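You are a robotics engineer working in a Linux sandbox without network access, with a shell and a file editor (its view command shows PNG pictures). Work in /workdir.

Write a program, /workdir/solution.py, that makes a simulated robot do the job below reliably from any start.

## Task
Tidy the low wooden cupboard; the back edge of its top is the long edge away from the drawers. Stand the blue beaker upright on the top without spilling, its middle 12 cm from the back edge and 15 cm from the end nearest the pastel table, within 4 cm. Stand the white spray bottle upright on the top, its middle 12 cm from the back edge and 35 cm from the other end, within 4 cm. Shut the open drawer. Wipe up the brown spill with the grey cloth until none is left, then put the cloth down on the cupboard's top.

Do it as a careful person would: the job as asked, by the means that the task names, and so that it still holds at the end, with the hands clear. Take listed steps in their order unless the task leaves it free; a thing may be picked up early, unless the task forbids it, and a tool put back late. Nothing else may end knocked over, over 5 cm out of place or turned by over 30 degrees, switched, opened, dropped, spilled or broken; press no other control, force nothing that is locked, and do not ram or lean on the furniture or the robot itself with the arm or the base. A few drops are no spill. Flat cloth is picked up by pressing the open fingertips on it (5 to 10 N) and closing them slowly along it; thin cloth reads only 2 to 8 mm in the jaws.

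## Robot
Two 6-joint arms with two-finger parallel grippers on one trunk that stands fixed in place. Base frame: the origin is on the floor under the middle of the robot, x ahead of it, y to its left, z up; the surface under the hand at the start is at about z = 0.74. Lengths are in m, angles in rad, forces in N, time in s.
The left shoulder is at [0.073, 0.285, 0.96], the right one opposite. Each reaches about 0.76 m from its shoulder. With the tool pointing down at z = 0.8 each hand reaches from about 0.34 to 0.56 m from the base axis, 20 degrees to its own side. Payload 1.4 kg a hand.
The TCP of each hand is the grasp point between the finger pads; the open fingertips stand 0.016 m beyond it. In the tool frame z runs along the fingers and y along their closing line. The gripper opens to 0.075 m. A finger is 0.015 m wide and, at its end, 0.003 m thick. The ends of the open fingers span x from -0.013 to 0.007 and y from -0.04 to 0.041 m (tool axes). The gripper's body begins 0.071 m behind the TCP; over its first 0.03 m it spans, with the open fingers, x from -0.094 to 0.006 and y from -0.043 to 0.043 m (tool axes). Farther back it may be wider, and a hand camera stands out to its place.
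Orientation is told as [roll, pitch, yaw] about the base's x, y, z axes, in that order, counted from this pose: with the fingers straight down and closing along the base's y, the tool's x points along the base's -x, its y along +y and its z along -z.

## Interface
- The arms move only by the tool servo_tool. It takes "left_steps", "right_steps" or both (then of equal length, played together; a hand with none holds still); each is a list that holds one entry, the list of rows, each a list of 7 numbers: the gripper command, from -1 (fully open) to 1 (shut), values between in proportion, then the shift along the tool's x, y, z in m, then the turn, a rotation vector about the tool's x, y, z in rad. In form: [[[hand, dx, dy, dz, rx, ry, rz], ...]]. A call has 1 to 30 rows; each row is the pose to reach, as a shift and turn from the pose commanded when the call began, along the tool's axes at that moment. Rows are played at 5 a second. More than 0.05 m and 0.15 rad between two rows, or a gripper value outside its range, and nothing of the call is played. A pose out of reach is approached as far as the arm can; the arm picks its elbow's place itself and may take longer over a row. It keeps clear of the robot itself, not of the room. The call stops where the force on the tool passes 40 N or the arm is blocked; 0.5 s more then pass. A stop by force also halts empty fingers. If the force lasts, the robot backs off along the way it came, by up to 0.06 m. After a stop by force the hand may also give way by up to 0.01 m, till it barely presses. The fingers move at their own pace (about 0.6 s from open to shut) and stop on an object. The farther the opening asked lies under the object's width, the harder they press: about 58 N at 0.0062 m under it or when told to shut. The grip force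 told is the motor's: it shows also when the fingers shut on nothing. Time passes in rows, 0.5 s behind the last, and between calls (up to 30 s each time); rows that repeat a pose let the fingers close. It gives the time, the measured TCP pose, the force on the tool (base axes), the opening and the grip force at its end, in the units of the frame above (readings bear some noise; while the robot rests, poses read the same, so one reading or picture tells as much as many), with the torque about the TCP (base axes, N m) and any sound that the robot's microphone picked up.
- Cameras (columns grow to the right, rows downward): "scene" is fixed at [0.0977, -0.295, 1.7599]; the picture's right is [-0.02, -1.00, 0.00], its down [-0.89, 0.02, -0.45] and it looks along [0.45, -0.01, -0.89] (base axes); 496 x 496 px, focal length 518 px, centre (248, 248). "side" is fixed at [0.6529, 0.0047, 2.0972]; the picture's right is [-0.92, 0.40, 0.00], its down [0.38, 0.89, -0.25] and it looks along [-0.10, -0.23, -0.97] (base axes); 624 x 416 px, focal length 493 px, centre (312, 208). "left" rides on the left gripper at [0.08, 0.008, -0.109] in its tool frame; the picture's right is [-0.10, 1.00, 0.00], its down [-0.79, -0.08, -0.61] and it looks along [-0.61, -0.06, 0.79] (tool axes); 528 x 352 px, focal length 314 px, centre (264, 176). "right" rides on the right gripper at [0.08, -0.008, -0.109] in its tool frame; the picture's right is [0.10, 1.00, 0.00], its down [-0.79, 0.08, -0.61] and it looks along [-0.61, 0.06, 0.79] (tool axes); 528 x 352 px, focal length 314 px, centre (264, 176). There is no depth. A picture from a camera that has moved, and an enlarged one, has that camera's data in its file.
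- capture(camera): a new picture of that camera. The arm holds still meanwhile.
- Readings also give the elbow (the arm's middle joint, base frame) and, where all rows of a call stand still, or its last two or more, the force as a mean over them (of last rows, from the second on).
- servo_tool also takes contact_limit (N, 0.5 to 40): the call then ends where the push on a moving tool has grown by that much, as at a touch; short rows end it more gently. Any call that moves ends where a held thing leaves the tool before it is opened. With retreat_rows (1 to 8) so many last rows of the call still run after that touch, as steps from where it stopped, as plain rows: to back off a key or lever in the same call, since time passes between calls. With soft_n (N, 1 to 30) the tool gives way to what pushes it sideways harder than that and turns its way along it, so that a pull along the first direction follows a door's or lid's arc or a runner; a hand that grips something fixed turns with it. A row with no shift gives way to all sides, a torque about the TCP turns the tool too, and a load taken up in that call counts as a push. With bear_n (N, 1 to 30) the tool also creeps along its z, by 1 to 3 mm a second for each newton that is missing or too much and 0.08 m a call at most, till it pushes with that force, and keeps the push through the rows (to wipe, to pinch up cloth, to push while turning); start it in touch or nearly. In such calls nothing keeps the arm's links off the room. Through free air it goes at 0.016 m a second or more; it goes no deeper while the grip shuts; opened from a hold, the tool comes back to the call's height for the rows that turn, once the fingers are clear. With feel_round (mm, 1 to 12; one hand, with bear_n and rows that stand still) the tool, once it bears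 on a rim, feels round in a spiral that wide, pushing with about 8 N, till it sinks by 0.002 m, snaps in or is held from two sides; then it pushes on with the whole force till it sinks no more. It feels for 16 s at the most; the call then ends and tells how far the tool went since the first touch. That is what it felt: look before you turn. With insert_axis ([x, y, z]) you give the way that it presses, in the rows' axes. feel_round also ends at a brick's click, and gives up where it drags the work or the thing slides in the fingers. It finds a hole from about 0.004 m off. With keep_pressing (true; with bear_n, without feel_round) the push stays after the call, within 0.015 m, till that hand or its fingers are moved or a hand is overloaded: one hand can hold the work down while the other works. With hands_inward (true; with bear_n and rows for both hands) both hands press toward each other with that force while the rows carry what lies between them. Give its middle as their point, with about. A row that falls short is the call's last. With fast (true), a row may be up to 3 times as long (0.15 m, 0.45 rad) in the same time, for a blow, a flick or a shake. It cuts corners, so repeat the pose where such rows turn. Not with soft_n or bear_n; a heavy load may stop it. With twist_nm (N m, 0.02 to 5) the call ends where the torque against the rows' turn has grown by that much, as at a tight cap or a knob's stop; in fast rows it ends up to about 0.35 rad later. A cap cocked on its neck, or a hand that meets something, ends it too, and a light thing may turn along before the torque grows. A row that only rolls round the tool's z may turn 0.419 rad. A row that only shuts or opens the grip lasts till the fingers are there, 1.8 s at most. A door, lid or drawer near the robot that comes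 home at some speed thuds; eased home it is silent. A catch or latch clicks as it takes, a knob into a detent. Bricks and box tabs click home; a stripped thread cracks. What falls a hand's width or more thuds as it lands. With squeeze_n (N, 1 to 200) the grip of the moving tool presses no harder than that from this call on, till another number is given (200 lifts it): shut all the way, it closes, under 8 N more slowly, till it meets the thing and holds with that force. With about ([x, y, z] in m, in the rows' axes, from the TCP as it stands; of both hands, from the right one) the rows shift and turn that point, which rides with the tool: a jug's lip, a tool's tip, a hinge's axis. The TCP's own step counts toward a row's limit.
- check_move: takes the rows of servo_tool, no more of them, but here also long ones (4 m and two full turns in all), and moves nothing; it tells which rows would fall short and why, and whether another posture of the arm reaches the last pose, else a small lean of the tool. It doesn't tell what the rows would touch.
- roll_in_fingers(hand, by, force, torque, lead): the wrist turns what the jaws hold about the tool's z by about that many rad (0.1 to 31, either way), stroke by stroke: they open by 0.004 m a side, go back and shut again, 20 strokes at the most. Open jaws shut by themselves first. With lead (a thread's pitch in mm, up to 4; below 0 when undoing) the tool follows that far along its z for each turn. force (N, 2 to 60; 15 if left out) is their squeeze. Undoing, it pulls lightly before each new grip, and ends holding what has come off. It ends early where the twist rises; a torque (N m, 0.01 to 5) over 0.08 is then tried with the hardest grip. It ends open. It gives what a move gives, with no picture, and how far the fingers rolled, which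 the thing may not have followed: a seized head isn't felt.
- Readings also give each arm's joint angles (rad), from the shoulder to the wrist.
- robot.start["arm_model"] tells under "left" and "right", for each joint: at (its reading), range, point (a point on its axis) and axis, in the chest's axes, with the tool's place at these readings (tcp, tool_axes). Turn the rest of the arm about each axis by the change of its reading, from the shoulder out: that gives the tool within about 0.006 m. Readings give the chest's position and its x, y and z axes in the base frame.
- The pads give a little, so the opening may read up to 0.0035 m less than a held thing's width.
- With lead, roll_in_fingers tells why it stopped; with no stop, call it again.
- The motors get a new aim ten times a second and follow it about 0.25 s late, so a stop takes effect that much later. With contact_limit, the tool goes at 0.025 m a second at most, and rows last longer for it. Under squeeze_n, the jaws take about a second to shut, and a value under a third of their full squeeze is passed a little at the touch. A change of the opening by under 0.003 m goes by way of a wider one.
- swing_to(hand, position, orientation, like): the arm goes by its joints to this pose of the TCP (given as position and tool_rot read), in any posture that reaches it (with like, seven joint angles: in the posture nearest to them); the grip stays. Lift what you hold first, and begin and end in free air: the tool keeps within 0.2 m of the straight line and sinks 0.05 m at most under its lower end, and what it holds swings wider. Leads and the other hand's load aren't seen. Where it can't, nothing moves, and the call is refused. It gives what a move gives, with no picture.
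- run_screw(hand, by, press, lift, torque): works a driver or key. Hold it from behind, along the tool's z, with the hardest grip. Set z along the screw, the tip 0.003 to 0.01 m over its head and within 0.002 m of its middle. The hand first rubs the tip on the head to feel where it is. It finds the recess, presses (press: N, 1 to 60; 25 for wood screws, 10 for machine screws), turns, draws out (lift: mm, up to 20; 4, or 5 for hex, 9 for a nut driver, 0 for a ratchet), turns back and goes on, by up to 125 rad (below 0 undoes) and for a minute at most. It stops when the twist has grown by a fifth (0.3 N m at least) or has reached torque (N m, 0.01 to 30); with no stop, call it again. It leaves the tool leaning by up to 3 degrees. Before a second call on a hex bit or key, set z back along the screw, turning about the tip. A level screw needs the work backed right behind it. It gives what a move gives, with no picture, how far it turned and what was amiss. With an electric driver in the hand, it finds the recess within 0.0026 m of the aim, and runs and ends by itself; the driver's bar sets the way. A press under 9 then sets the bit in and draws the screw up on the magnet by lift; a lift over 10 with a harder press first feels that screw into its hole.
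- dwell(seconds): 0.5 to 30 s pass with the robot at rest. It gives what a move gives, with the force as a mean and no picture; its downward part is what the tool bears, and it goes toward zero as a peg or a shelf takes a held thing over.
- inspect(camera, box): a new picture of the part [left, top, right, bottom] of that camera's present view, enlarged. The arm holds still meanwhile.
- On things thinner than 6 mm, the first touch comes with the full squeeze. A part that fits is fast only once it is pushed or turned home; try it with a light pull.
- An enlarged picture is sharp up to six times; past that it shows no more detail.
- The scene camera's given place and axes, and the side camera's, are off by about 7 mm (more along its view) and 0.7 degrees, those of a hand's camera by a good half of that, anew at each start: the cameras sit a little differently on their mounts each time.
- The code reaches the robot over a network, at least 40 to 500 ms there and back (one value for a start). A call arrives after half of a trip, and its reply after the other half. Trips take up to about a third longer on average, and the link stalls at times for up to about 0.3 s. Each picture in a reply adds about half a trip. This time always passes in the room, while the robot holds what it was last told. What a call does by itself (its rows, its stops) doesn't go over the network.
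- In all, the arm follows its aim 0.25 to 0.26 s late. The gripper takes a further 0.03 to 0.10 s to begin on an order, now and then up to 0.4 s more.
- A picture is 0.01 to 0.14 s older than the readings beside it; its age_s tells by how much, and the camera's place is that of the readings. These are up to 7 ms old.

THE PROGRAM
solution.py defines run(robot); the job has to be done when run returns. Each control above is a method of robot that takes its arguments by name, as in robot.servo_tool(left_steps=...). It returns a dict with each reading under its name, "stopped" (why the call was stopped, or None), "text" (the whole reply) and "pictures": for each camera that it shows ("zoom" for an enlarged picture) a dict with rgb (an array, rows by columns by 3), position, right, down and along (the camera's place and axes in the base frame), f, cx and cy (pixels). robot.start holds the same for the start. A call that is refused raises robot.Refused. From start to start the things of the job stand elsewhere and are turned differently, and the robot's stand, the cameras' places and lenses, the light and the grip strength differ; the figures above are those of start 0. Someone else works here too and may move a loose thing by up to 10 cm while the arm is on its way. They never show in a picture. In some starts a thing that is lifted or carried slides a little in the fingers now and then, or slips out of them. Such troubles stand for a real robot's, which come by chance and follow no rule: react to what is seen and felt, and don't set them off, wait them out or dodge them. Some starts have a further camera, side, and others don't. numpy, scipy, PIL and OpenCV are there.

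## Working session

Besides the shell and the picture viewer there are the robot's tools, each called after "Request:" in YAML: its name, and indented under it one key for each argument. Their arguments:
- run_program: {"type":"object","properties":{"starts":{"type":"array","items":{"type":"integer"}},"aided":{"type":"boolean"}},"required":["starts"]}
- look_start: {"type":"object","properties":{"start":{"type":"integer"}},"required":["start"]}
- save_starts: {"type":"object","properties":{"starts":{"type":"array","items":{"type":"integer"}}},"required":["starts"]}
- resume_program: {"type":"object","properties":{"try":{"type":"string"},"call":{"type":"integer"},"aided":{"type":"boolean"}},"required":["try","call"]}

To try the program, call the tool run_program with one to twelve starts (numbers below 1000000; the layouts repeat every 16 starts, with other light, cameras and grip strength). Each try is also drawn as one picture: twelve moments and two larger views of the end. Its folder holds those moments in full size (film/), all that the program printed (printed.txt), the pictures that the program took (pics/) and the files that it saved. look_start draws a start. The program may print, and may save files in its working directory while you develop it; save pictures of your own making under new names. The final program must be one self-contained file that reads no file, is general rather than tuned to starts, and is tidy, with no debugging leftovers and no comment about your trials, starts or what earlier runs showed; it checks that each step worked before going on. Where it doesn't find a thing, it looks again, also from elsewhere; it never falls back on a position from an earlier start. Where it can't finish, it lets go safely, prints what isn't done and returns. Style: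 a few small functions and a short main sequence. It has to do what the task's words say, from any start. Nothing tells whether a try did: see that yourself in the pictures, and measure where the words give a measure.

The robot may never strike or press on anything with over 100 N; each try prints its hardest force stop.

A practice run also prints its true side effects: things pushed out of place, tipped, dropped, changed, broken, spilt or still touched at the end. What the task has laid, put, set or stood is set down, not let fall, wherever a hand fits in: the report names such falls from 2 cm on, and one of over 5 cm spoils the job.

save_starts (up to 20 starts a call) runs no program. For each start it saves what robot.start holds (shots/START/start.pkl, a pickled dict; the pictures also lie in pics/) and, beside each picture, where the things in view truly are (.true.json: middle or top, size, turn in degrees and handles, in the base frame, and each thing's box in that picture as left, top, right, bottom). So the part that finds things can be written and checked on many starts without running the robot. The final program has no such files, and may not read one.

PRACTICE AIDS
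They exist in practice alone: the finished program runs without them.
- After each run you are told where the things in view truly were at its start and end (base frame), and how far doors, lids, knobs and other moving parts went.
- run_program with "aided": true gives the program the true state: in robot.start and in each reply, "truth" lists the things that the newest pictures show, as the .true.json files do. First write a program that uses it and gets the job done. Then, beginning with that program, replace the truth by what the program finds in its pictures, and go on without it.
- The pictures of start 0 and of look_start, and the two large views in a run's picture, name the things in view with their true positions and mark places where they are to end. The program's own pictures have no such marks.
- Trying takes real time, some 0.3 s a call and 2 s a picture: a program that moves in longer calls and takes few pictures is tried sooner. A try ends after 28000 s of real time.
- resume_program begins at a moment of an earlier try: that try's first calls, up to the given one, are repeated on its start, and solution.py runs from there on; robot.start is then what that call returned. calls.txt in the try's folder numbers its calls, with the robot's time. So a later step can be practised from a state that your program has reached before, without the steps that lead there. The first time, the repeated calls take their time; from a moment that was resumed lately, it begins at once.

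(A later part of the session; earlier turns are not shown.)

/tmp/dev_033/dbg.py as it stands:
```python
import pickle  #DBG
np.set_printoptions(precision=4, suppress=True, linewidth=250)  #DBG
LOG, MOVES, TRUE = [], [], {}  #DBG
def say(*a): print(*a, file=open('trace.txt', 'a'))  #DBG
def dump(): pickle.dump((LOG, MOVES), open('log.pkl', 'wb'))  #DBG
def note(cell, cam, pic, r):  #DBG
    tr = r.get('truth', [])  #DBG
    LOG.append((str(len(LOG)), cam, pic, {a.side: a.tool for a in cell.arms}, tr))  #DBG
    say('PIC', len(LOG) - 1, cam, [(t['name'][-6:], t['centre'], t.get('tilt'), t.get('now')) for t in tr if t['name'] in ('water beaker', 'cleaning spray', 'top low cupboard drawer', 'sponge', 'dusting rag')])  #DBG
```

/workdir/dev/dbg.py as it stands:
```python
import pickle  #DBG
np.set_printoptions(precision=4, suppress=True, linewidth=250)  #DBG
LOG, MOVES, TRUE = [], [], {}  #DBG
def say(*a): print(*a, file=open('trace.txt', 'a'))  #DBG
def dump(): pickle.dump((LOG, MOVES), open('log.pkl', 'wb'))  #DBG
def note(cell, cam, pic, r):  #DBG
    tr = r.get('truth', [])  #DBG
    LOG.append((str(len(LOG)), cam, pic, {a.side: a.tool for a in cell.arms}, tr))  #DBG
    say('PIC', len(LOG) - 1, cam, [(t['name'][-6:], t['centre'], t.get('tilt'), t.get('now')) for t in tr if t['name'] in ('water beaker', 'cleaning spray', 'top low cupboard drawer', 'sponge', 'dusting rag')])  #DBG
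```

```bash
cd /workdir; f=runs/055_start67/trace.txt; n=$(grep -n "TROUBLE" $f | head -1 | cut -d: -f1); sed -n "$((n-34)),$((n))p" $f | grep -v "^spot\|^PIC" | cut -c1-250; grep "^    l" $f | tail -2 | cut -c1-200; cat dev/t_leave.py; grep -B3 -A2 "stopped in" runs/055_start224/trace.txt | cut -c1-260
```

```text
drawer edge 0.5703041 0.106
plan push left -0.0148 [-0.1551  0.46   -0.6372  0.9145  0.4771 -0.6771  0.9753  0.6198] hard [1248. 1357. 1493. 1670.] elbow [1.72 1.49 1.23 0.86] slack [0.27 0.24 0.18 0.05] bend [0.4  0.41 0.42 0.41] trunk [0.024] room [0.083, 0.03, 0.03, 0.019]
plan push left -0.0602 [ 0.      0.46   -1.0451  0.9634  0.8695 -1.0151  0.9151  1.057 ] hard [1055. 1221. 1407. 1625.] elbow [1.72 1.51 1.25 0.89] slack [0.2  0.17 0.13 0.06] bend [0.46 0.47 0.48 0.49] trunk [0.02] room [0.055, 0.0, 0.004, -0.022]
plan push right -0.0088 [-0.1178  0.4597  1.2     0.3428 -0.1537  0.5624  0.7751 -0.8587] hard [171. 249. 409. 520.] elbow [0.82 1.02 1.02 0.84] slack [0.18 0.23 0.2  0.09] bend [0.42 0.41 0.4  0.36] trunk [0.02] room [0.057, 0.031, 0.013, 0.01]
plan push right 0.0162 [ 0.1788  0.4579 -0.3103  0.0026 -1.1284  0.026   0.91   -1.4956] hard [ 446.  401.  798. 1530.] elbow [2.04 1.94 1.82 1.7 ] slack [0.39 0.39 0.3  0.15] bend [0.37 0.36 0.32 0.24] trunk [0.02] room [0.036, 0.03, 0.035, 0.03]
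    r 30 t 165.3 [0.4172, 0.1292, 0.7579] err [259. 267. 292.] F [-1.6, -2.3, 2.7] gap 0.0 q [ 0.83  0.93  1.89 -0.77  0.07  0.36] lag [  4. -25.  34. -12.  -7.  -7.]   
    r 24 t 171.1 [0.16, -0.1383, 0.4722] err [ 2. -0.  6.] F [-0.3, -0.6, 3.1] gap 0.0 q [ 0.85  1.59  2.06 -0.52  0.    0.79] lag [ -9. -22.  24.  -8.   4. -23.]   
    r 1 t 172.4 [0.16, -0.1381, 0.4722] err [ 2. -0.  6.] F [0.2, -0.3, 2.9] gap 0.0 q [ 0.85  1.59  2.06 -0.52  0.    0.79] lag [ -9. -22.  24.  -8.   6. -23.]   
    r 1 t 173.6 [0.158, -0.139, 0.467] err [-0. -1.  1.] F [0.0, -0.9, 3.2] gap 0.0 q [ 0.86  1.61  2.05 -0.51 -0.01  0.81] lag [ -7. -21.  26. -12.   2. -21.]   
    r 4 t 175.5 [0.1659, -0.1482, 0.4644] err [-2. -1. -1.] F [-0.9, -0.4, 0.7] gap 0.0 q [ 0.87  1.61  2.02 -0.45 -0.08  0.77] lag [ -4. -11.  18. -12.   6.  -4.]   
    r 4 t 177.3 [0.1735, -0.1587, 0.4636] err [-3. -3. -2.] F [-0.1, 0.1, 0.4] gap 0.0 q [ 0.87  1.61  2.   -0.41 -0.15  0.72] lag [ -5.  -8.  22. -16.   2. -12.]   
    r 4 t 179.2 [0.1851, -0.1676, 0.4638] err [-1. -3. -2.] F [0.1, -0.2, 2.8] gap 0.0 q [ 0.87  1.61  1.97 -0.37 -0.23  0.67] lag [-11.  -9.  24. -20.   6. -12.]   
    r 4 t 181.0 [0.1932, -0.1713, 0.4641] err [-3.  3. -1.] F [-0.7, 0.0, 3.5] gap 0.0 q [ 0.88  1.61  1.95 -0.34 -0.28  0.62] lag [ -8. -17.  28. -28.  34. -13.]   
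    r 3 t 182.7 [0.1942, -0.173, 0.464] err [-8.  7. -1.] F [-2.4, 2.6, 6.3] gap 0.0 q [ 0.9   1.61  1.93 -0.31 -0.3   0.6 ] lag [  3. -22.  28. -19.  54.  -2.]   
    r 3 t 184.3 [0.195, -0.1741, 0.4643] err [-9.  7. -1.] F [-5.6, 4.3, 6.7] gap 0.0 q [ 0.9   1.62  1.93 -0.3  -0.31  0.59] lag [ 12. -24.  25. -20. 105.   6.]   
    r 3 t 185.9 [0.1958, -0.1751, 0.4643] err [-9.  8. -0.] F [-10.0, 8.5, 8.5] gap 0.0 q [ 0.91  1.62  1.92 -0.29 -0.32  0.58] lag [ 24. -27.  23. -20. 153.  10.]   
    r 3 t 187.5 [0.1963, -0.1762, 0.4646] err [-10.   8.  -0.] F [-11.0, 9.2, 8.3] gap 0.0 q [ 0.91  1.62  1.92 -0.29 -0.33  0.56] lag [ 31. -29.  22. -26. 209.  14.]   
    r 2 t 189.1 [0.1988, -0.18, 0.4645] err [-7.  4. -0.] F [-12.1, 9.6, 8.3] gap 0.0 q [ 0.91  1.62  1.92 -0.29 -0.35  0.55] lag [ 38. -28.  20. -34. 234.  11.]   
    r 2 t 190.6 [0.2012, -0.1827, 0.4646] err [-8.  4.  0.] F [-12.4, 9.9, 6.7] gap 0.0 q [ 0.91  1.63  1.91 -0.28 -0.38  0.54] lag [ 39. -29.  19. -30. 232.  15.]   
    r 3 t 192.3 [0.2097, -0.1909, 0.4645] err [-2. -1.  0.] F [-11.1, 11.5, 2.8] gap 0.0 q [ 0.91  1.64  1.9  -0.28 -0.44  0.51] lag [ 39. -23.  17. -51. 240.  14.]   
    r 4 t 194.1 [0.2145, -0.1955, 0.4643] err [-6.  2.  0.] F [-10.4, 9.5, 5.4] gap 0.0 q [ 0.91  1.65  1.88 -0.26 -0.48  0.5 ] lag [ 36. -34.  23. -44. 263.  39.]   
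    r 3 t 196.0 [0.2212, -0.2022, 0.4641] err [-5.  1.  1.] F [-9.6, 7.8, 2.9] gap 0.0 q [ 0.91  1.67  1.86 -0.26 -0.53  0.46] lag [ 37. -34.  22. -46. 249.  32.]   
    r 3 t 197.6 [0.2292, -0.2103, 0.4635] err [-4. -0.  0.] F [-10.5, 9.6, 5.0] gap 0.0 q [ 0.91  1.7   1.83 -0.24 -0.6   0.43] lag [ 35. -30.  13. -33. 232.  37.]   
    r 3 t 199.2 [0.2367, -0.2184, 0.4629] err [-3. -1.  0.] F [-8.9, 8.3, 5.4] gap 0.0 q [ 0.91  1.72  1.81 -0.25 -0.67  0.38] lag [ 35. -30.  21. -46. 217.  26.]   
    r 3 t 200.9 [0.2447, -0.2261, 0.4624] err [-2. -1.  1.] F [-11.6, 9.9, 4.5] gap 0.0 q [ 0.91  1.76  1.78 -0.26 -0.73  0.34] lag [ 33. -27.  19. -45. 203.  26.]   
    r 3 t 202.5 [0.2533, -0.2347, 0.4613] err [-3. -1.  0.] F [-11.5, 9.6, 5.0] gap 0.0 q [ 0.91  1.8   1.75 -0.28 -0.81  0.28] lag [ 36. -25.  18. -41. 185.  26.]   
    r 3 t 204.2 [0.2629, -0.2443, 0.4603] err [-2. -2.  0.] F [-9.2, 9.3, 2.4] gap 0.0 q [ 0.89  1.84  1.73 -0.34 -0.88  0.19] lag [ 28. -27.  32. -66. 176.   7.]   
    r 2 t 205.7 [0.2655, -0.2465, 0.4594] err [-8.  5. -0.] F [-20.5, 18.7, 10.9] gap 0.0 q [ 0.88  1.84  1.73 -0.38 -0.88  0.14] lag [ 57. -33.  35. -15. 194.  42.]   ['heard: click']
    r 2 t 207.2 [0.2631, -0.2449, 0.4569] err [-2.  2. -3.] F [-0.8, 0.9, 2.3] gap 0.0 q [ 0.88  1.84  1.74 -0.4  -0.87  0.16] lag [ -1. -16.  28. -29.  18.  -6.]   
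    r 17 t 211.7 [0.1571, -0.1414, 0.4639] err [-1. -3. -2.] F [1.1, 0.1, -0.5] gap 0.0 q [ 0.86  1.62  2.04 -0.52 -0.01  0.82] lag [ -4.  -8.  19. -17.  -7. -19.]   
TROUBLE no free way for the arm
    l 14 t 8.0 [0.2353, 0.1177, 1.1488] err [-2. -0.  1.] F [-0.3, 0.5, 1.1] gap 0.0751 q [-0.8  -0.75  1.99  0.76 -0.   -0.01] lag [ -3.   3. -10.   9.  -2.  -9.]   
"""plan every travel of a whole job on the true layout, with noise; report route failures and times"""
import sys,time,os
exec(open('full.py').read()); exec(open('dbg.py').read())
from truth import truth
from util import load
src=open('vis.py').read(); exec(src[src.index('np.set_print'):])
say=lambda *a:None
class R: pass
def put(cell,side,q):
    s=1 if side=='right' else -1
    cell.reply[side+'_joint angles']=[s*q[0],q[1],0,q[2],q[3],np.pi/2-s*q[4],s*q[5]]
PATH=[]; CELLS=[0]
def play(s,p,*a): put(s.cell,s.side,p[-1]); PATH.append((s.side,p)); return True
Arm.play=play
def timed(f,*a):
    t=time.time(); PATH.clear()
    try: f(*a)
    except Trouble as e: return 'FAIL %.0f'%(time.time()-t)
    t=time.time()-t; s,p=PATH[-1]; c=clearance(arm_balls(s,p,OPEN),CELLS[0].boxes()); g=np.linalg.norm(forward(s,p)[0][:,:3,3]-forward(s,p[0])[0][0,:3,3],axis=1)
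    return '%.1fs/%d'%(t,sum(len(thinned(s,p,0.03)) for s,p in PATH))+('(%.0f)'%(1000*c[g>0.06].min()) if (g>0.06).any() else '')
def one(i):
    r=R(); r.start=dict(load(i)); T=truth(i); out=[]
    cell=Cell(r); rng=cell.rng=np.random.default_rng(i); cell.top=topof(T); cell.things=true_frames(T); cell.drawer=0.1
    CELLS[0]=cell; out.append(timed(park,cell))
    for n in GRASPS:
        plan=max((plan_carry(a,n,cell.things[n]) for a in cell.arms),key=lambda p:p.value); arm=plan.arm
        out.append(n+' to '+timed(arm.travel,inverse(arm.side,plan.way[0])[0])+' from')
        cell.things[n]=plan.way[-2]@np.linalg.inv(plan.way[2])@cell.things[n]
        for k in range(3):
            q=inverse(arm.side,shifted(plan.way[-1],rng.normal(0,0.007,3)-0.008*UP))[0]; put(cell,arm.side,q); arm.parked=False
            out.append(timed(park,cell)+'[%.2f %.3f]'%(slack(q),clearance(arm_balls(arm.side,q,OPEN),cell.boxes())[0]))
    cell.cloth_place=np.array([-.278,-.085,0]); cell.drawer=0
    plan=max((plan_wipe(a,cell.cloth_place,0.11,np.array([(-.08,-.185,0),(.045,-.185,0),(.045,-.075,0),(-.08,-.075,0)])) for a in cell.arms),key=lambda p:p.value)
    out.append('wipe '+timed(plan.arm.travel,inverse(plan.arm.side,shifted(plan.pinch,0.07*UP))[0])); out.append(timed(park,cell))
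    print(i,*out,flush=True)
from multiprocessing import Pool
with Pool(2) as p: p.map(one,list(map(int,sys.argv[1:])),1)
    r 1 t 147.7 [0.3539, -0.077, 0.4711] err [-10.  -4.  -2.] F [-12.7, 9.0, 3.6] gap 0.0001 q [ 0.95  1.79  1.15  0.16 -0.8   0.36] lag [ 76. -30.  -1.  -4. 209.  40.]   
    r 1 t 148.4 [0.36, -0.0832, 0.4712] err [-10.  -5.  -1.] F [-11.2, 11.4, -0.8] gap 0.0001 q [ 0.93  1.8   1.16  0.12 -0.82  0.33] lag [ 72. -31.   6.  -2. 207.  34.]   
    r 2 t 149.4 [0.3699, -0.094, 0.4706] err [-8. -8. -1.] F [-13.3, 6.7, 4.3] gap 0.0001 q [ 0.92  1.82  1.15  0.08 -0.87  0.28] lag [ 69. -22.  -1.   8. 183.  36.]   
    r 2 t 150.6 [0.3731, -0.0951, 0.4669] err [-15.   2.  -4.] F [-2.6, -2.8, 4.9] gap 0.0001 q [ 0.91  1.82  1.18  0.   -0.86  0.22] lag [ 83. -37.  15.  28. 223.  56.]  stopped in row 2 (right hand): the force on the tool passed its limit at 40 N (the readin
    r 1 t 151.4 [0.3723, -0.0949, 0.4665] err [-1.  0. -0.] F [-2.1, -1.9, 5.9] gap 0.0001 q [ 0.91  1.83  1.16  0.02 -0.87  0.23] lag [-1. -9. -7. 10. -6.  5.]   ['stops so far: 1, the hardest at 40 N']
    r 8 t 153.6 [0.2836, -0.011, 0.465] err [ -2. -16. -11.] F [-0.1, -2.4, 0.3] gap 0.0001 q [ 1.06  1.78  1.02  0.44 -0.5   0.71] lag [ -3.  36. -39.  33. -44.   5.]   ['stops so far: 1, the hardest at 40 N']
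```

View /workdir/runs/055_start67/film.png

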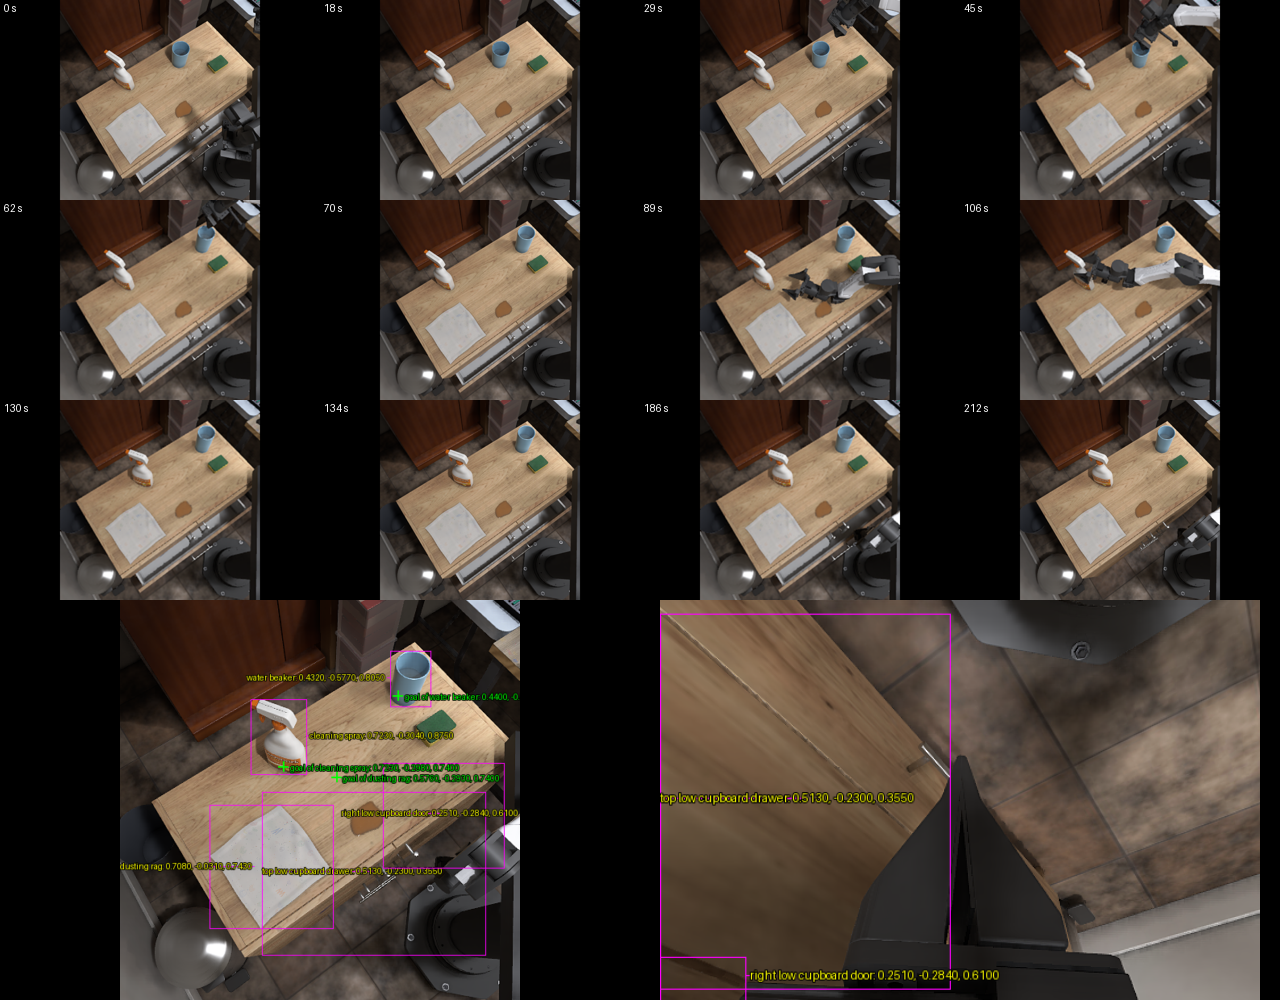

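```bash
cd /workdir/dev; wc -l p*.py; cat p1_model.py
```

```text
  251 p1_model.py
  221 p2_arm.py
  271 p3_see.py
  117 p4_look.py
  400 p5_steps.py
   40 pnp.py
 1300 total
"""Tidy the low cupboard: stand the beaker and the spray bottle at their places, shut the drawer, wipe up the spill.

Things are found by fitting their shapes to the pictures. Moves are planned with a model of the soft arms.
Each step is repeated until a fresh picture shows it done; see STEPS and run at the end.
"""
from collections import namedtuple
from functools import partial
from itertools import product

import cv2
import numpy as np
from scipy.spatial.transform import Rotation

UP = np.array([0.0, 0.0, 1.0])
TOP = 0.74                                    # height of the cupboard's top
END, BACK, FRONT = 0.45, 0.235, -0.235        # its edges in its own frame: x to the right, y to the back
DRAWER_HIGH = 0.48                            # height of the drawer's upper edge


class Trouble(Exception):
    """A step did not work out."""


# ---------------------------------------------------------------- poses (4 x 4, base frame)

def pose(position, yaw=0.0):
    return tool_pose(position, yaw, np.pi)


def tool_pose(position, yaw, tilt, roll=0.0):
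    """The fingers lean out from straight down by tilt, toward the heading yaw."""
    angles = np.stack(np.broadcast_arrays(yaw, np.pi - tilt, roll), -1)
    result = np.tile(np.eye(4), angles.shape[:-1] + (1, 1))
    result[..., :3, :3] = Rotation.from_euler('ZYZ', angles).as_matrix()
    result[..., :3, 3] = position
    return result


def place(frame, points):
    origin = frame[:3, 3] if frame.ndim == 2 else frame[:, None, :3, 3]
    return np.asarray(points, float) @ frame[..., :3, :3].swapaxes(-1, -2) + origin


def local(frame, points):
    return (np.asarray(points, float) - frame[:3, 3]) @ frame[:3, :3]


def shifted(frame, shift):
    result = frame.copy()
    result[..., :3, 3] += shift
    return result


def turned(frame, pivot, spins):
    """A frame turned about a point by each of the rotation vectors."""
    result = pose(pivot, np.zeros(len(spins)))
    result[:, :3, :3] = Rotation.from_rotvec(spins).as_matrix()
    return result @ shifted(frame, -pivot)


def apart(one, other):
    return np.linalg.norm(one[:3, 3] - other[:3, 3])


def heading(angle):
    return np.stack([np.cos(angle), np.sin(angle), 0 * angle], -1)


def bearing(vector):
    return np.arctan2(vector[1], vector[0])


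def between(start, end):
    """Closely spaced poses on the straight way from start to end."""
    shift = end[:3, 3] - start[:3, 3]
    spin = Rotation.from_matrix(end[:3, :3] @ start[:3, :3].T).as_rotvec()
    count = int(max(np.linalg.norm(shift) / 0.004, np.linalg.norm(spin) / 0.015)) + 2
    parts = np.linspace(0, 1, count)[:, None]
    way = np.tile(start, (count, 1, 1))
    way[:, :3, :3] = Rotation.from_rotvec(parts * spin).as_matrix() @ start[:3, :3]
    way[:, :3, 3] += parts * shift
    return way


def through(*corners):
    return np.concatenate([between(a, b) for a, b in zip(corners, corners[1:])])


# ---------------------------------------------------------------- the arm's model
# A posture is (yaw, shoulder, elbow, wrist pitch, wrist bend, roll), alike for both arms.

SHOULDER = {'left': np.array([0.06, 0.3, 0.96]), 'right': np.array([0.06, -0.3, 0.96])}
HUB, UPPER, FORE, KINK, WRIST, HAND, CRANK = 0.02, 0.264, 0.2522, 0.2402, 0.074, 0.1663, 0.044
LOWEST = np.array([-2.5, -1.45, KINK + 0.2, -1.48, -1.45, -1.98])
HIGHEST = np.array([2.5, 2.0, 2.95, 1.48, 1.45, 1.98])
STIFFNESS = np.array([80.0, 80.0, 80.0, 10.0, 10.0, 10.0])    # N m per rad
BODY_BALLS = np.array([[-0.044, 0, -0.125, 0.034], [-0.085, 0, -0.09, 0.022], [0.085, 0, -0.117, 0.02],
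                       [0.05, 0, -0.118, 0.012], [0.015, 0, -0.118, 0.012]]
                      + [[x, y, -0.075, 0.017] for x in (-0.008, -0.044, -0.08) for y in (-0.03, 0, 0.03)])
FINGER_BALLS = np.array([[0, 0.002, 0.01, 0.007], [-0.002, 0.004, -0.008, 0.009], [-0.016, 0.004, -0.008, 0.009],
                         [-0.004, 0.009, -0.03, 0.012], [-0.036, 0.009, -0.03, 0.012], [-0.007, 0.014, -0.053, 0.015],
                         [-0.044, 0.014, -0.053, 0.015], [-0.08, 0.008, -0.055, 0.013]])


def forward(side, postures):
    """The tool poses of postures, and balls (x, y, z, radius) that cover the arm's links."""
    yaw, shoulder, elbow, pitch, bend, roll = np.atleast_2d(postures).T[..., None]
    out, across = heading(yaw[:, 0]), heading(yaw[:, 0] + np.pi / 2)

    def link(angle):
        return np.sin(angle) * out + np.cos(angle) * UP

    root = SHOULDER[side] + HUB * out
    knee = root + UPPER * link(shoulder)
    wrist = knee + FORE * link(shoulder + elbow - KINK)
    along, under = link(shoulder + elbow + pitch), link(shoulder + elbow + pitch + np.pi / 2)
    centre = wrist + WRIST * along
    z = np.cos(bend) * along + np.sin(bend) * across
    x = np.cos(roll) * under + np.sin(roll) * np.cross(z, under)
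    tools = np.tile(np.eye(4), (len(z), 1, 1))
    tools[:, :3] = np.stack([x, np.cross(z, x), z, centre + HAND * z + CRANK * x], -1)
    bracket = knee + 0.06 * link(shoulder + elbow - np.pi / 2)
    balls = [(root + t * (knee - root), 0.035) for t in (0.5, 0.75)] + [(knee, 0.05)]
    balls += [(bracket + t * (wrist - bracket), 0.042) for t in np.linspace(0, 1, 6)]
    balls += [(centre, 0.04), (centre - 0.055 * under, 0.04)]
    return tools, np.stack([np.column_stack([c, np.full(len(c), r)]) for c, r in balls], 1)


def inverse(side, tools):
    """The postures for tool poses; for those out of reach, the elbow is stretched."""
    x, _, z, position = np.reshape(tools, (-1, 4, 4))[:, :3].transpose(2, 0, 1)
    centre = position - HAND * z - CRANK * x - SHOULDER[side]
    yaw = bearing(centre.T)
    out, across = heading(yaw), heading(yaw + np.pi / 2)
    lean = (np.arctan2((z * out).sum(1), z[:, 2]) + 1) % (2 * np.pi) - 1
    far, high = (centre * out).sum(1) - HUB - WRIST * np.sin(lean), centre[:, 2] - WRIST * np.cos(lean)
    cosine = (far ** 2 + high ** 2 - UPPER ** 2 - FORE ** 2) / (2 * UPPER * FORE)
    fold = np.arccos(np.clip(cosine, -1, 1))
    shoulder = np.arctan2(far, high) - np.arctan2(FORE * np.sin(fold), UPPER + FORE * cosine)
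    under = np.cos(lean)[:, None] * out - np.sin(lean)[:, None] * UP
    roll = np.arctan2((x * np.cross(z, under)).sum(1), (x * under).sum(1))
    bend = np.arcsin(np.clip((z * across).sum(1), -1, 1))
    return np.column_stack([yaw, shoulder, fold + KINK, lean - shoulder - fold - KINK, bend, roll])


def slack(postures):
    """How far the nearest joint is from its limit."""
    return np.minimum(postures - LOWEST, HIGHEST - postures).min(-1)


def outreach(postures):
    """How far the wrist lies ahead of the shoulder's upright axis; near that axis the arm does not follow its rows."""
    _, shoulder, elbow, pitch, _, _ = postures.T
    return HUB + UPPER * np.sin(shoulder) + FORE * np.sin(shoulder + elbow - KINK) + WRIST * np.sin(shoulder + elbow + pitch)


def jacobian(side, postures):
    tips = np.stack([forward(side, postures + 1e-4 * joint)[0][:, :3, 3] for joint in np.eye(7, 6)], -1)
    return (tips[..., :-1] - tips[..., -1:]) / 1e-4


def give(side, postures, force):
    """How far the soft joints yield to a force on the tool."""
    return np.asarray(force, float) @ jacobian(side, postures) / STIFFNESS


def hardness(side, postures, direction):
    """The force per metre with which the tool resists a shift in this direction."""
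    levers = jacobian(side, postures)
    return np.linalg.norm(np.linalg.inv(levers / STIFFNESS @ levers.swapaxes(1, 2) + 1e-7 * np.eye(3)) @ direction, axis=1)


def arm_balls(side, postures, gap, fingers=True):
    """Balls that cover the arm and its hand, for each posture."""
    tools, links = forward(side, postures)
    finger = FINGER_BALLS[FINGER_BALLS[:, 2] < (1 if fingers else -0.05)] + [0, gap / 2, 0, 0]
    hand = np.tile(np.vstack([BODY_BALLS, finger, finger * [1, -1, 1, 1]]), (len(tools), 1, 1))
    hand[..., :3] = hand[..., :3] @ tools[:, :3, :3].transpose(0, 2, 1) + tools[:, None, :3, 3]
    return np.concatenate([links, hand], 1)


# ---------------------------------------------------------------- keeping clear
# An obstacle is (frame, lowest corner, highest corner).

ROOMY = 0.055                                 # the clearance that a travelling arm keeps where it can
TRUNK = [(np.eye(4), (-0.08, -0.425, 0.805), (0.17, 0.425, 0.855)),
         (np.eye(4), (-0.09, -0.09, 0.0), (0.09, 0.09, 0.81)),
         (np.eye(4), (-0.075, -0.04, 0.85), (0.005, 0.04, 1.6))]


def furniture(top, drawer):
    """The cupboard with its handles and drawer, and the bounds of the free room around it."""
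    high = DRAWER_HIGH - TOP
    return [(top, (-END, FRONT, -TOP), (END, BACK, 0)),
            (top, (-0.055, FRONT - 0.048, -0.22), (0.055, FRONT, -0.04)),
            (top, (-END, FRONT - drawer, -TOP), (END, FRONT, high)),
            (top, (-0.095, FRONT - drawer - 0.048, -0.37), (0.095, FRONT, -0.35)),
            (top, (-2, -2, -TOP), (-END - 0.2, 2, 2)),
            (top, (-2, BACK + 0.2, -TOP), (2, 2, 2)),
            (top, (END + 0.15, -2, -TOP), (2, 2, 0.2))]


def clearance(balls, obstacles):
    """For each posture's balls, the least distance to any obstacle."""
    least = np.full(balls.shape[:-1], np.inf)
    for frame, low, high in obstacles:
        points = local(frame, balls[..., :3])
        outside = np.maximum(low - points, points - high)
        least = np.minimum(least, np.linalg.norm(np.maximum(outside, 0), axis=-1) + np.minimum(outside.max(-1), 0))
    return (least - balls[..., 3]).min(-1)


def sweep(start, end, step=0.05):
    return np.linspace(start, end, int(np.abs(end - start).max() / step) + 2)


def eased(posture, room, rng):
    """Postures that lead from this one straight out of a tight place; room gives each ball's clearance."""
    way = [posture]
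    while len(way) < 20 and room(way[-1]).min() < ROOMY:
        tries = np.clip(way[-1] + rng.normal(0, 0.012, (300, 6)), LOWEST, HIGHEST)
        way.append(tries[np.argsort(np.exp(-room(tries) / 0.01).sum(1))[:30]].mean(0))
    return way


def route(start, end, free, rng):
    """Corner postures of a free way from start to end: two trees grow toward each other."""
    trees = ([[start]], [[end]])
    target = end
    for turn in range(1500):
        tips = []
        for tree in trees if turn % 2 else trees[::-1]:
            branch = min(tree, key=lambda b: np.abs(b[-1] - target).sum())
            line = sweep(branch[-1], target)
            target = line[max(np.argmin(np.append(free(line), False)) - 1, 0)]
            tips.append(branch + [target])
            tree.append(tips[-1])
        if np.allclose(tips[0][-1], tips[1][-1]):
            first, second = tips if turn % 2 else tips[::-1]
            return shortened(first + second[::-1], free)
        target = np.clip(rng.uniform(-0.3, 1.3) * (end - start) + start + rng.normal(0, 0.7, 6), LOWEST + 0.1, HIGHEST - 0.1)
    raise Trouble('no free way for the arm')


def shortened(corners, free):
    line = np.concatenate([sweep(a, b, 0.2) for a, b in zip(corners, corners[1:])])
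    kept = [0]
    while kept[-1] < len(line) - 1:
        ends = range(len(line) - 1, kept[-1] + 1, -1)
        kept.append(next((k for k in ends if free(sweep(line[kept[-1]], line[k])).all()), kept[-1] + 1))
    return line[kept]
```

```bash
cd /workdir/dev; cat p2_arm.py; cat p4_look.py
```

```text
# ---------------------------------------------------------------- moving

OPEN = 0.075
TIP = np.array([0.007, 0.0, 0.016])           # the fingers' foremost corner, in the tool's frame


class Cell:
    """The robot, its newest readings, and what is known of the room."""

    def __init__(self, robot):
        self.robot, self.reply = robot, robot.start
        self.rng = np.random.default_rng(0)
        self.top, self.things = None, {}
        self.drawer, self.pushes, self.latched = 0.0, 0, False
        self.spill = self.stains = self.cloth_place = None
        self.arms = [Arm(self, side) for side in SHOULDER]

    def picture(self, camera):
        picture = self.robot.capture(camera=camera)['pictures'][camera]
        note(self, camera, picture, self.reply)  #DBG
        return hand_balanced(picture) if camera in SHOULDER else balanced(picture, self.top)

    def boxes(self, but=None):
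        return [(frame, *bounds(name)) for name, frame in self.things.items() if name != but]


class Arm:
    """One arm. Its joints are soft, so it is told to go beyond where it shall be."""

    def __init__(self, cell, side):
        self.cell, self.side, self.gap, self.parked = cell, side, OPEN, False
        self.told, self.trim = self.posture, np.zeros(6)
        self.offset = np.zeros(3)             # from where the scene camera sees a place to where this arm reads it
        self.aim = self.told  #DBG

    def reading(self, name):
        return self.cell.reply[f'{self.side}_{name}']

    @property
    def tool(self):
        result = pose(self.reading('position'))
        result[:3, :3] = Rotation.from_euler('xyz', self.reading('tool_rot')).as_matrix() * [-1, 1, -1]
        return result

    @property
    def posture(self):
        joints, sign = self.reading('joint angles'), 1 if self.side == 'right' else -1
        return np.array([sign * joints[0], joints[1], joints[3], joints[4], sign * (np.pi / 2 - joints[5]), sign * joints[6]])

    def as_read(self, boxes):
        return [(shifted(frame, self.offset), low, high) for frame, low, high in boxes]

    def obstacles(self, but=None):
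        cell = self.cell
        other = next(arm for arm in cell.arms if arm is not self)
        frame = pose(SHOULDER[other.side], other.posture[0])
        centres = local(frame, arm_balls(other.side, other.posture, OPEN)[0, :, :3])
        room = self.as_read(cell.boxes(but) + furniture(cell.top, cell.drawer))
        return room + TRUNK + [(frame, centres.min(0) - 0.05, centres.max(0) + 0.05)]

    def send(self, rows, gaps):
        """Command up to 30 postures in one call; False if the robot stopped on the way."""
        steps = np.linalg.inv(forward(self.side, self.told)[0]) @ forward(self.side, rows)[0]
        table = np.column_stack([np.clip(1 - 2 * np.broadcast_to(gaps, len(rows)) / OPEN, -1, 1), steps[:, :3, 3],
                                 Rotation.from_matrix(steps[:, :3, :3]).as_rotvec()])
        self.cell.reply = self.cell.robot.servo_tool(**{self.side + '_steps': [table.tolist()]})
        self.show(self.told, rows, self.aim, '')  #DBG
        self.told = self.posture if self.cell.reply['stopped'] else rows[-1]
        return not self.cell.reply['stopped']

    def play(self, postures, step=0.03, force=(0, 0, 0)):
        """Go through postures that begin with the present one; False if the robot stopped on the way."""
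        self.aim = postures[-1]  #DBG
        told = postures + self.trim + give(self.side, postures, force)
        told = thinned(self.side, told + np.linspace(1, 0, len(told))[:, None] * (self.told - told[0]), step)
        return all(self.send(told[first:first + 30], self.gap) for first in range(0, len(told), 30))

    def stroke(self, start, *legs, force=np.zeros(3), gaps=None):
        """One call of legs (pose, force to exert, rows); the aim leads the hand by what the joints yield."""
        rows = []
        for end, push, count in legs:
            way = between(start, end)
            for part in np.arange(1, count + 1) / count:
                posture = inverse(self.side, way[round(part * (len(way) - 1))])
                rows.append((posture + self.trim + give(self.side, posture, force + part * (push - force)))[0])
            start, force = end, push
        self.aim = posture[0]  #DBG
        return self.send(np.array(rows), self.gap if gaps is None else gaps)

    def follow(self, postures, step=0.03):
        """Go through postures in free air, and check that the hand has arrived."""
        if not self.play(postures, step) or apart(self.tool, forward(self.side, postures[-1])[0][0]) > 0.06:
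            raise Trouble(f'the {self.side} arm was held up')

    def move(self, *corners, step=0.02):
        self.follow(inverse(self.side, through(self.tool, *corners)), step)

    def settle(self, target, within=0.003, step=0.02):
        """Move to a pose, and make up for how far the joints stay behind."""
        for attempt in range(4):
            if apart(self.tool, target) > within:
                self.trim += 0.8 * bool(attempt) * (inverse(self.side, target)[0] - self.posture)
                self.move(target, step=step)

    def relax(self):
        """Stop pushing."""
        self.play(inverse(self.side, between(self.tool, self.tool)))

    def press(self, way, direction, limit):
        """Follow a way, pushing harder where held up, until the force passes the limit; True if a catch clicks first."""
        depth, force = way[:, :3, 3] @ direction, 0
        while force <= limit:
            before = self.tool[:3, 3] @ direction
            aim = way[min(np.searchsorted(depth, before + 0.012), len(way) - 1)]
            self.play(inverse(self.side, between(self.tool, aim)), 0.008, force * direction)
            if 'click' in str(self.cell.reply.get('heard')):
                return True
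            if 'leant' in self.cell.reply['text']:
                raise Trouble(f'the {self.side} arm leans on something')
            if self.tool[:3, 3] @ direction - before < 0.004:
                force += 3
        return False

    def rub(self, target, force):
        """Slide to a pose, pressing down, and make up for how far friction holds the hand back."""
        for attempt in range(2):
            missing = (target - self.tool)[:3, 3] * (1, 1, 0)
            if np.linalg.norm(missing) > 0.008:
                way = between(self.tool, shifted(target, attempt * missing))
                self.play(inverse(self.side, way), 0.02, force * (0.4 * missing / np.linalg.norm(missing) - UP))

    def grip(self, gap):
        self.gap = gap
        self.send([self.told], gap)

    def unjam(self):
        """Swing back a joint that has been pushed to its end, where the arm follows no rows."""
        tool = forward(self.side, np.clip(self.posture, LOWEST, HIGHEST))[0][0]
        angles = Rotation.from_matrix(tool[:3, :3] * [-1, 1, -1]).as_euler('xyz')
        self.cell.reply = self.cell.robot.swing_to(hand=self.side, position=tool[:3, 3].tolist(), orientation=angles.tolist(),
                                                   like=self.reading('joint angles'))
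        say('UNJAM', self.posture)  #DBG

    def travel(self, goal, gap=OPEN):
        """Go to a posture, well clear of everything."""
        if slack(self.posture) < -0.05:
            self.unjam()
        self.gap, self.parked = gap, False
        obstacles, rng = self.obstacles(), self.cell.rng

        def room(postures):
            return clearance(arm_balls(self.side, postures, gap)[:, :, None], obstacles)

        leave, arrive = (eased(end, room, rng) for end in (self.posture, goal))
        ends = np.array([leave[-1], arrive[-1]])
        tight, folded = room(ends).min(1) - 0.003, min(*outreach(ends) - 0.01, 0.1)

        def free(postures):
            gone = np.abs(postures[:, None] - ends).max(-1)
            needed = np.minimum((tight + 0.06 * np.maximum(gone - 0.15, 0)).min(1), ROOMY)
            return (room(postures).min(1) > needed) & (outreach(postures) > folded)

        corners = [*leave, *route(*ends, free, rng), *arrive[::-1]]
        self.told, self.trim = self.posture, np.zeros(6)
        self.follow(np.concatenate([sweep(a, b, 0.005) for a, b in zip(corners, corners[1:])]))

    def show(self, before, rows, goal, tag):  #DBG
        r = self.cell.reply  #DBG
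        err = (1000 * (self.tool[:3, 3] - forward(self.side, goal)[0][0, :3, 3])).round()  #DBG
        MOVES.append((self.side, before, np.array(rows), goal, self.posture, None, self.reading('force'), self.reading('moment'), r['stopped']))  #DBG
        say('   ', self.side[0], len(rows), 't', r['time'], self.reading('position'), 'err', err, 'F', self.reading('force'), 'gap', self.reading('finger_gap'), 'q', self.posture.round(2), 'lag', (1000 * (self.posture - rows[-1])).round(), tag or '', r['stopped'] or '', [l for l in r['text'].split('\n') if not l.startswith(('left_', 'right_', 'chest', 'time', 'left joints', 'right joints'))] or '')  #DBG


def thinned(side, postures, step):
    """Evenly spread postures of a dense way, no farther apart than a row may be."""
    way = forward(side, postures)[0]
    shifts = np.linalg.norm(np.diff(way[:, :3, 3], axis=0), axis=1)
    turns = Rotation.from_matrix(way[1:, :3, :3] @ way[:-1, :3, :3].transpose(0, 2, 1)).magnitude()
    length = np.append(0, np.cumsum(np.maximum(shifts, 0.3 * turns) / step + 1e-9))
    marks = np.linspace(0, length[-1], int(length[-1]) + 2)[1:]
    return np.column_stack([np.interp(marks, length, joint) for joint in postures.T])


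def best(value, low, high, rng, count=400, rounds=8):
    """The highest value and its parameters between low and high: sampled, then narrowed down."""
    tried = rng.uniform(low, high, (4 * count, len(low)))
    values = value(tried)
    for spread in np.geomspace(0.1, 0.004, rounds):
        order = np.argsort(-values)[:max(count // 15, 10)]
        base, one, other = tried[rng.choice(order, (3, count))]
        fresh = np.clip(base + 0.6 * (one - other) + rng.normal(0, spread, base.shape) * np.subtract(high, low), low, high)
        tried, values = np.vstack([tried[order], fresh]), np.append(values[order], value(fresh))
    return values.max(), tried[values.argmax()]


def way_room(side, ways, gap, obstacles, fingers=True):
    """For each way (poses in a row), the least clearance along it; far below zero where it is out of reach."""
    postures = inverse(side, ways).reshape(len(ways), -1, 6)
    room = slack(postures).min(1)
    room[np.abs(np.diff(postures, axis=1)).max((1, 2), initial=0) > 1.2] = -9
    good = room > 0
    room -= 1
    if good.any():
        balls = arm_balls(side, postures[good].reshape(-1, 6), gap, fingers)
        room[good] = clearance(balls, obstacles).reshape(good.sum(), -1).min(1)
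    return room


def cramped(side, ways, gap, obstacles, margin):
    """For each way, how much nearer than the margin its poses come to the obstacles."""
    room = way_room(side, ways.reshape(-1, 1, 4, 4), gap, obstacles).reshape(len(ways), -1).min(1)
    return np.maximum(margin - room, 0)


def tip_at(position, yaw, tilt, roll=0.0):
    """The tool pose that has the fingers' foremost corner at this position."""
    result = tool_pose(position, yaw, tilt, roll)
    result[..., :3, 3] -= result[..., :3, :3] @ TIP
    return result


# ---------------------------------------------------------------- looking

# Postures, but for the yaw.
FOLDED, HELD_OUT, LOOKOUT = (-0.75, 2.0, 0.75, 0, 0), (1.0, 1.6, -1.0, 0, 0), (-0.3, 1.7, 1.35, 0, 0)


def hidden(picture, balls, points):
    """For each posture's balls, the share of the points that they hide from a camera."""
    rays = points - picture['position']
    rays /= np.linalg.norm(rays, axis=1, keepdims=True)
    centres = balls[..., :3] - picture['position']
    misses = (centres ** 2).sum(-1)[..., None] - (centres @ rays.T) ** 2
    return (misses < (balls[..., 3:] + 0.02) ** 2).any(-2).mean(-1)


def park(cell):
    """Rest the arms, folded or else held out low, clear of everything and where they hide least from the scene camera."""
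    points = np.vstack([place(cell.top, np.mgrid[-END:END:19j, FRONT:BACK:9j, 0:0.15:2j].reshape(3, -1).T),
                        *(place(frame, np.linspace(low, high, 60)) for frame, low, high in cell.boxes())])
    postures = np.array([(yaw, *bends) for bends in (FOLDED, HELD_OUT) for yaw in np.linspace(-2.2, 2.2, 23)])
    for arm in cell.arms:
        if not arm.parked:
            balls = arm_balls(arm.side, postures, OPEN)
            cost = (hidden(cell.robot.start['pictures']['scene'], balls, points) + (clearance(balls, arm.obstacles()) < 0.06)
                    + 0.004 * np.abs(postures[:, 0] - arm.posture[0]) + 0.15 * (postures[:, 1] > 0))
            arm.travel(postures[cost.argmin()])
            arm.parked = True


def close_up(cell, points):
    """An enlarged picture of the part of the scene that shows these points."""
    picture = cell.robot.start['pictures']['scene']
    pixels, size = project(picture, points), picture['rgb'].shape[1::-1]
    box = [*np.clip(pixels.min(0), 0, np.subtract(size, 20)), *np.clip(pixels.max(0), 20, size)]
    reply = cell.robot.inspect(camera='scene', box=[int(edge) for edge in box])
    note(cell, 'zoom', reply['pictures']['zoom'], reply)  #DBG
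    return reply['pictures']['zoom']


def views(cell):
    """Pictures of the cupboard's top from one place after another, each with how far its camera may be turned off."""
    yield cell.picture('scene'), 0
    if 'side' in cell.robot.start['pictures']:
        yield cell.picture('side'), 0.025
    targets = place(cell.top, [(END - 0.15, 0, 0), (0.15 - END, 0, 0)])
    for arm, target in sorted(product(cell.arms, targets), key=lambda pair: np.linalg.norm(pair[1] - SHOULDER[pair[0].side])):
        posture = np.array([bearing(target - SHOULDER[arm.side]), *LOOKOUT])
        if slack(posture) > 0 and clearance(arm_balls(arm.side, posture, OPEN), arm.obstacles()) > 0.05:
            arm.travel(posture)
            picture = cell.picture(arm.side)
            park(cell)
            yield picture, 0.12


def find(cell, name, finder):
    """What the finder makes out in the first view that shows it."""
    for picture, span in views(cell):
        picture = aligned(picture, cell.top, span, cell.rng) if span else picture
        found = picture and finder(cell, picture)
        if found is not None:
            return found
    raise Trouble(f'the {name} is not to be seen')


def open_view(cell, picture):
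    """The colours over the top, but for where the robot or a thing stands in the way."""
    balls = np.vstack([arm_balls(arm.side, arm.posture, OPEN)[0] for arm in cell.arms])
    arms = [(pose(ball[:3]), [-0.7 * ball[3]] * 3, [0.7 * ball[3]] * 3) for ball in balls]
    return flat_view(picture, cell.top, cell.boxes() + TRUNK[:1] + arms)


def spot(cell, picture, name):
    """Note and return a thing's frame, if the picture shows it standing on the top."""
    rough = search(picture, name, cell.top)
    frame, match = fit(picture, name, rough, (0.015, 0.015, 0, 0, 0, 0.3), cell.rng, rough[:3, 3])
    say('spot', name, round(match, 2), local(cell.top, frame[:3, 3]))  #DBG
    if match > 0.12:
        cell.things[name] = frame
        return frame


def spot_all(cell, picture):
    for name in SHAPES:
        spot(cell, picture, name)


def survey(cell, picture):
    """Note where the cupboard, its drawer and the things on it are; True if the cupboard shows well."""
    top, match = find_top(balanced(picture), cell.rng)
    if match > 0.15 or cell.top is None:
        cell.top, picture = top, balanced(picture, top)
        cell.drawer = drawer_gap(picture, top) or cell.drawer
        spot_all(cell, picture)
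    return match > 0.15


def sees_cupboard(cell):
    return any(survey(cell, picture) for picture, _ in views(cell))


def sight(arm, name, span):
    """A thing's frame as this arm reads places, from the hand's camera; the scene tells if the thing has been moved."""
    cell, known = arm.cell, arm.cell.things[name]
    spot(cell, cell.picture('scene'), name)
    picture = cell.picture(arm.side)
    for seen in [cell.things[name], known] if apart(cell.things[name], known) > 0.015 else [known]:
        frame = shifted(seen, arm.offset)
        pivot = frame[:3, 3] + GRASPS[name].height * UP
        fitted, match = fit(picture, name, frame, (span, span, span, 0.12, 0.12, 0.2), cell.rng, pivot)
        offset = arm.offset + place(fitted, local(frame, pivot)) - pivot
        say('sight', name, round(match, 2), offset - arm.offset, np.degrees(Rotation.from_matrix(fitted[:3, :3] @ frame[:3, :3].T).as_rotvec()).round(1), 'MOVED' * (seen is not known))  #DBG
        if match > 0.14 and np.linalg.norm(offset) < 0.065:
            cell.things[name], arm.offset = seen, offset
            return shifted(seen, offset)
    raise Trouble(f'the {name} is not where it was')
```

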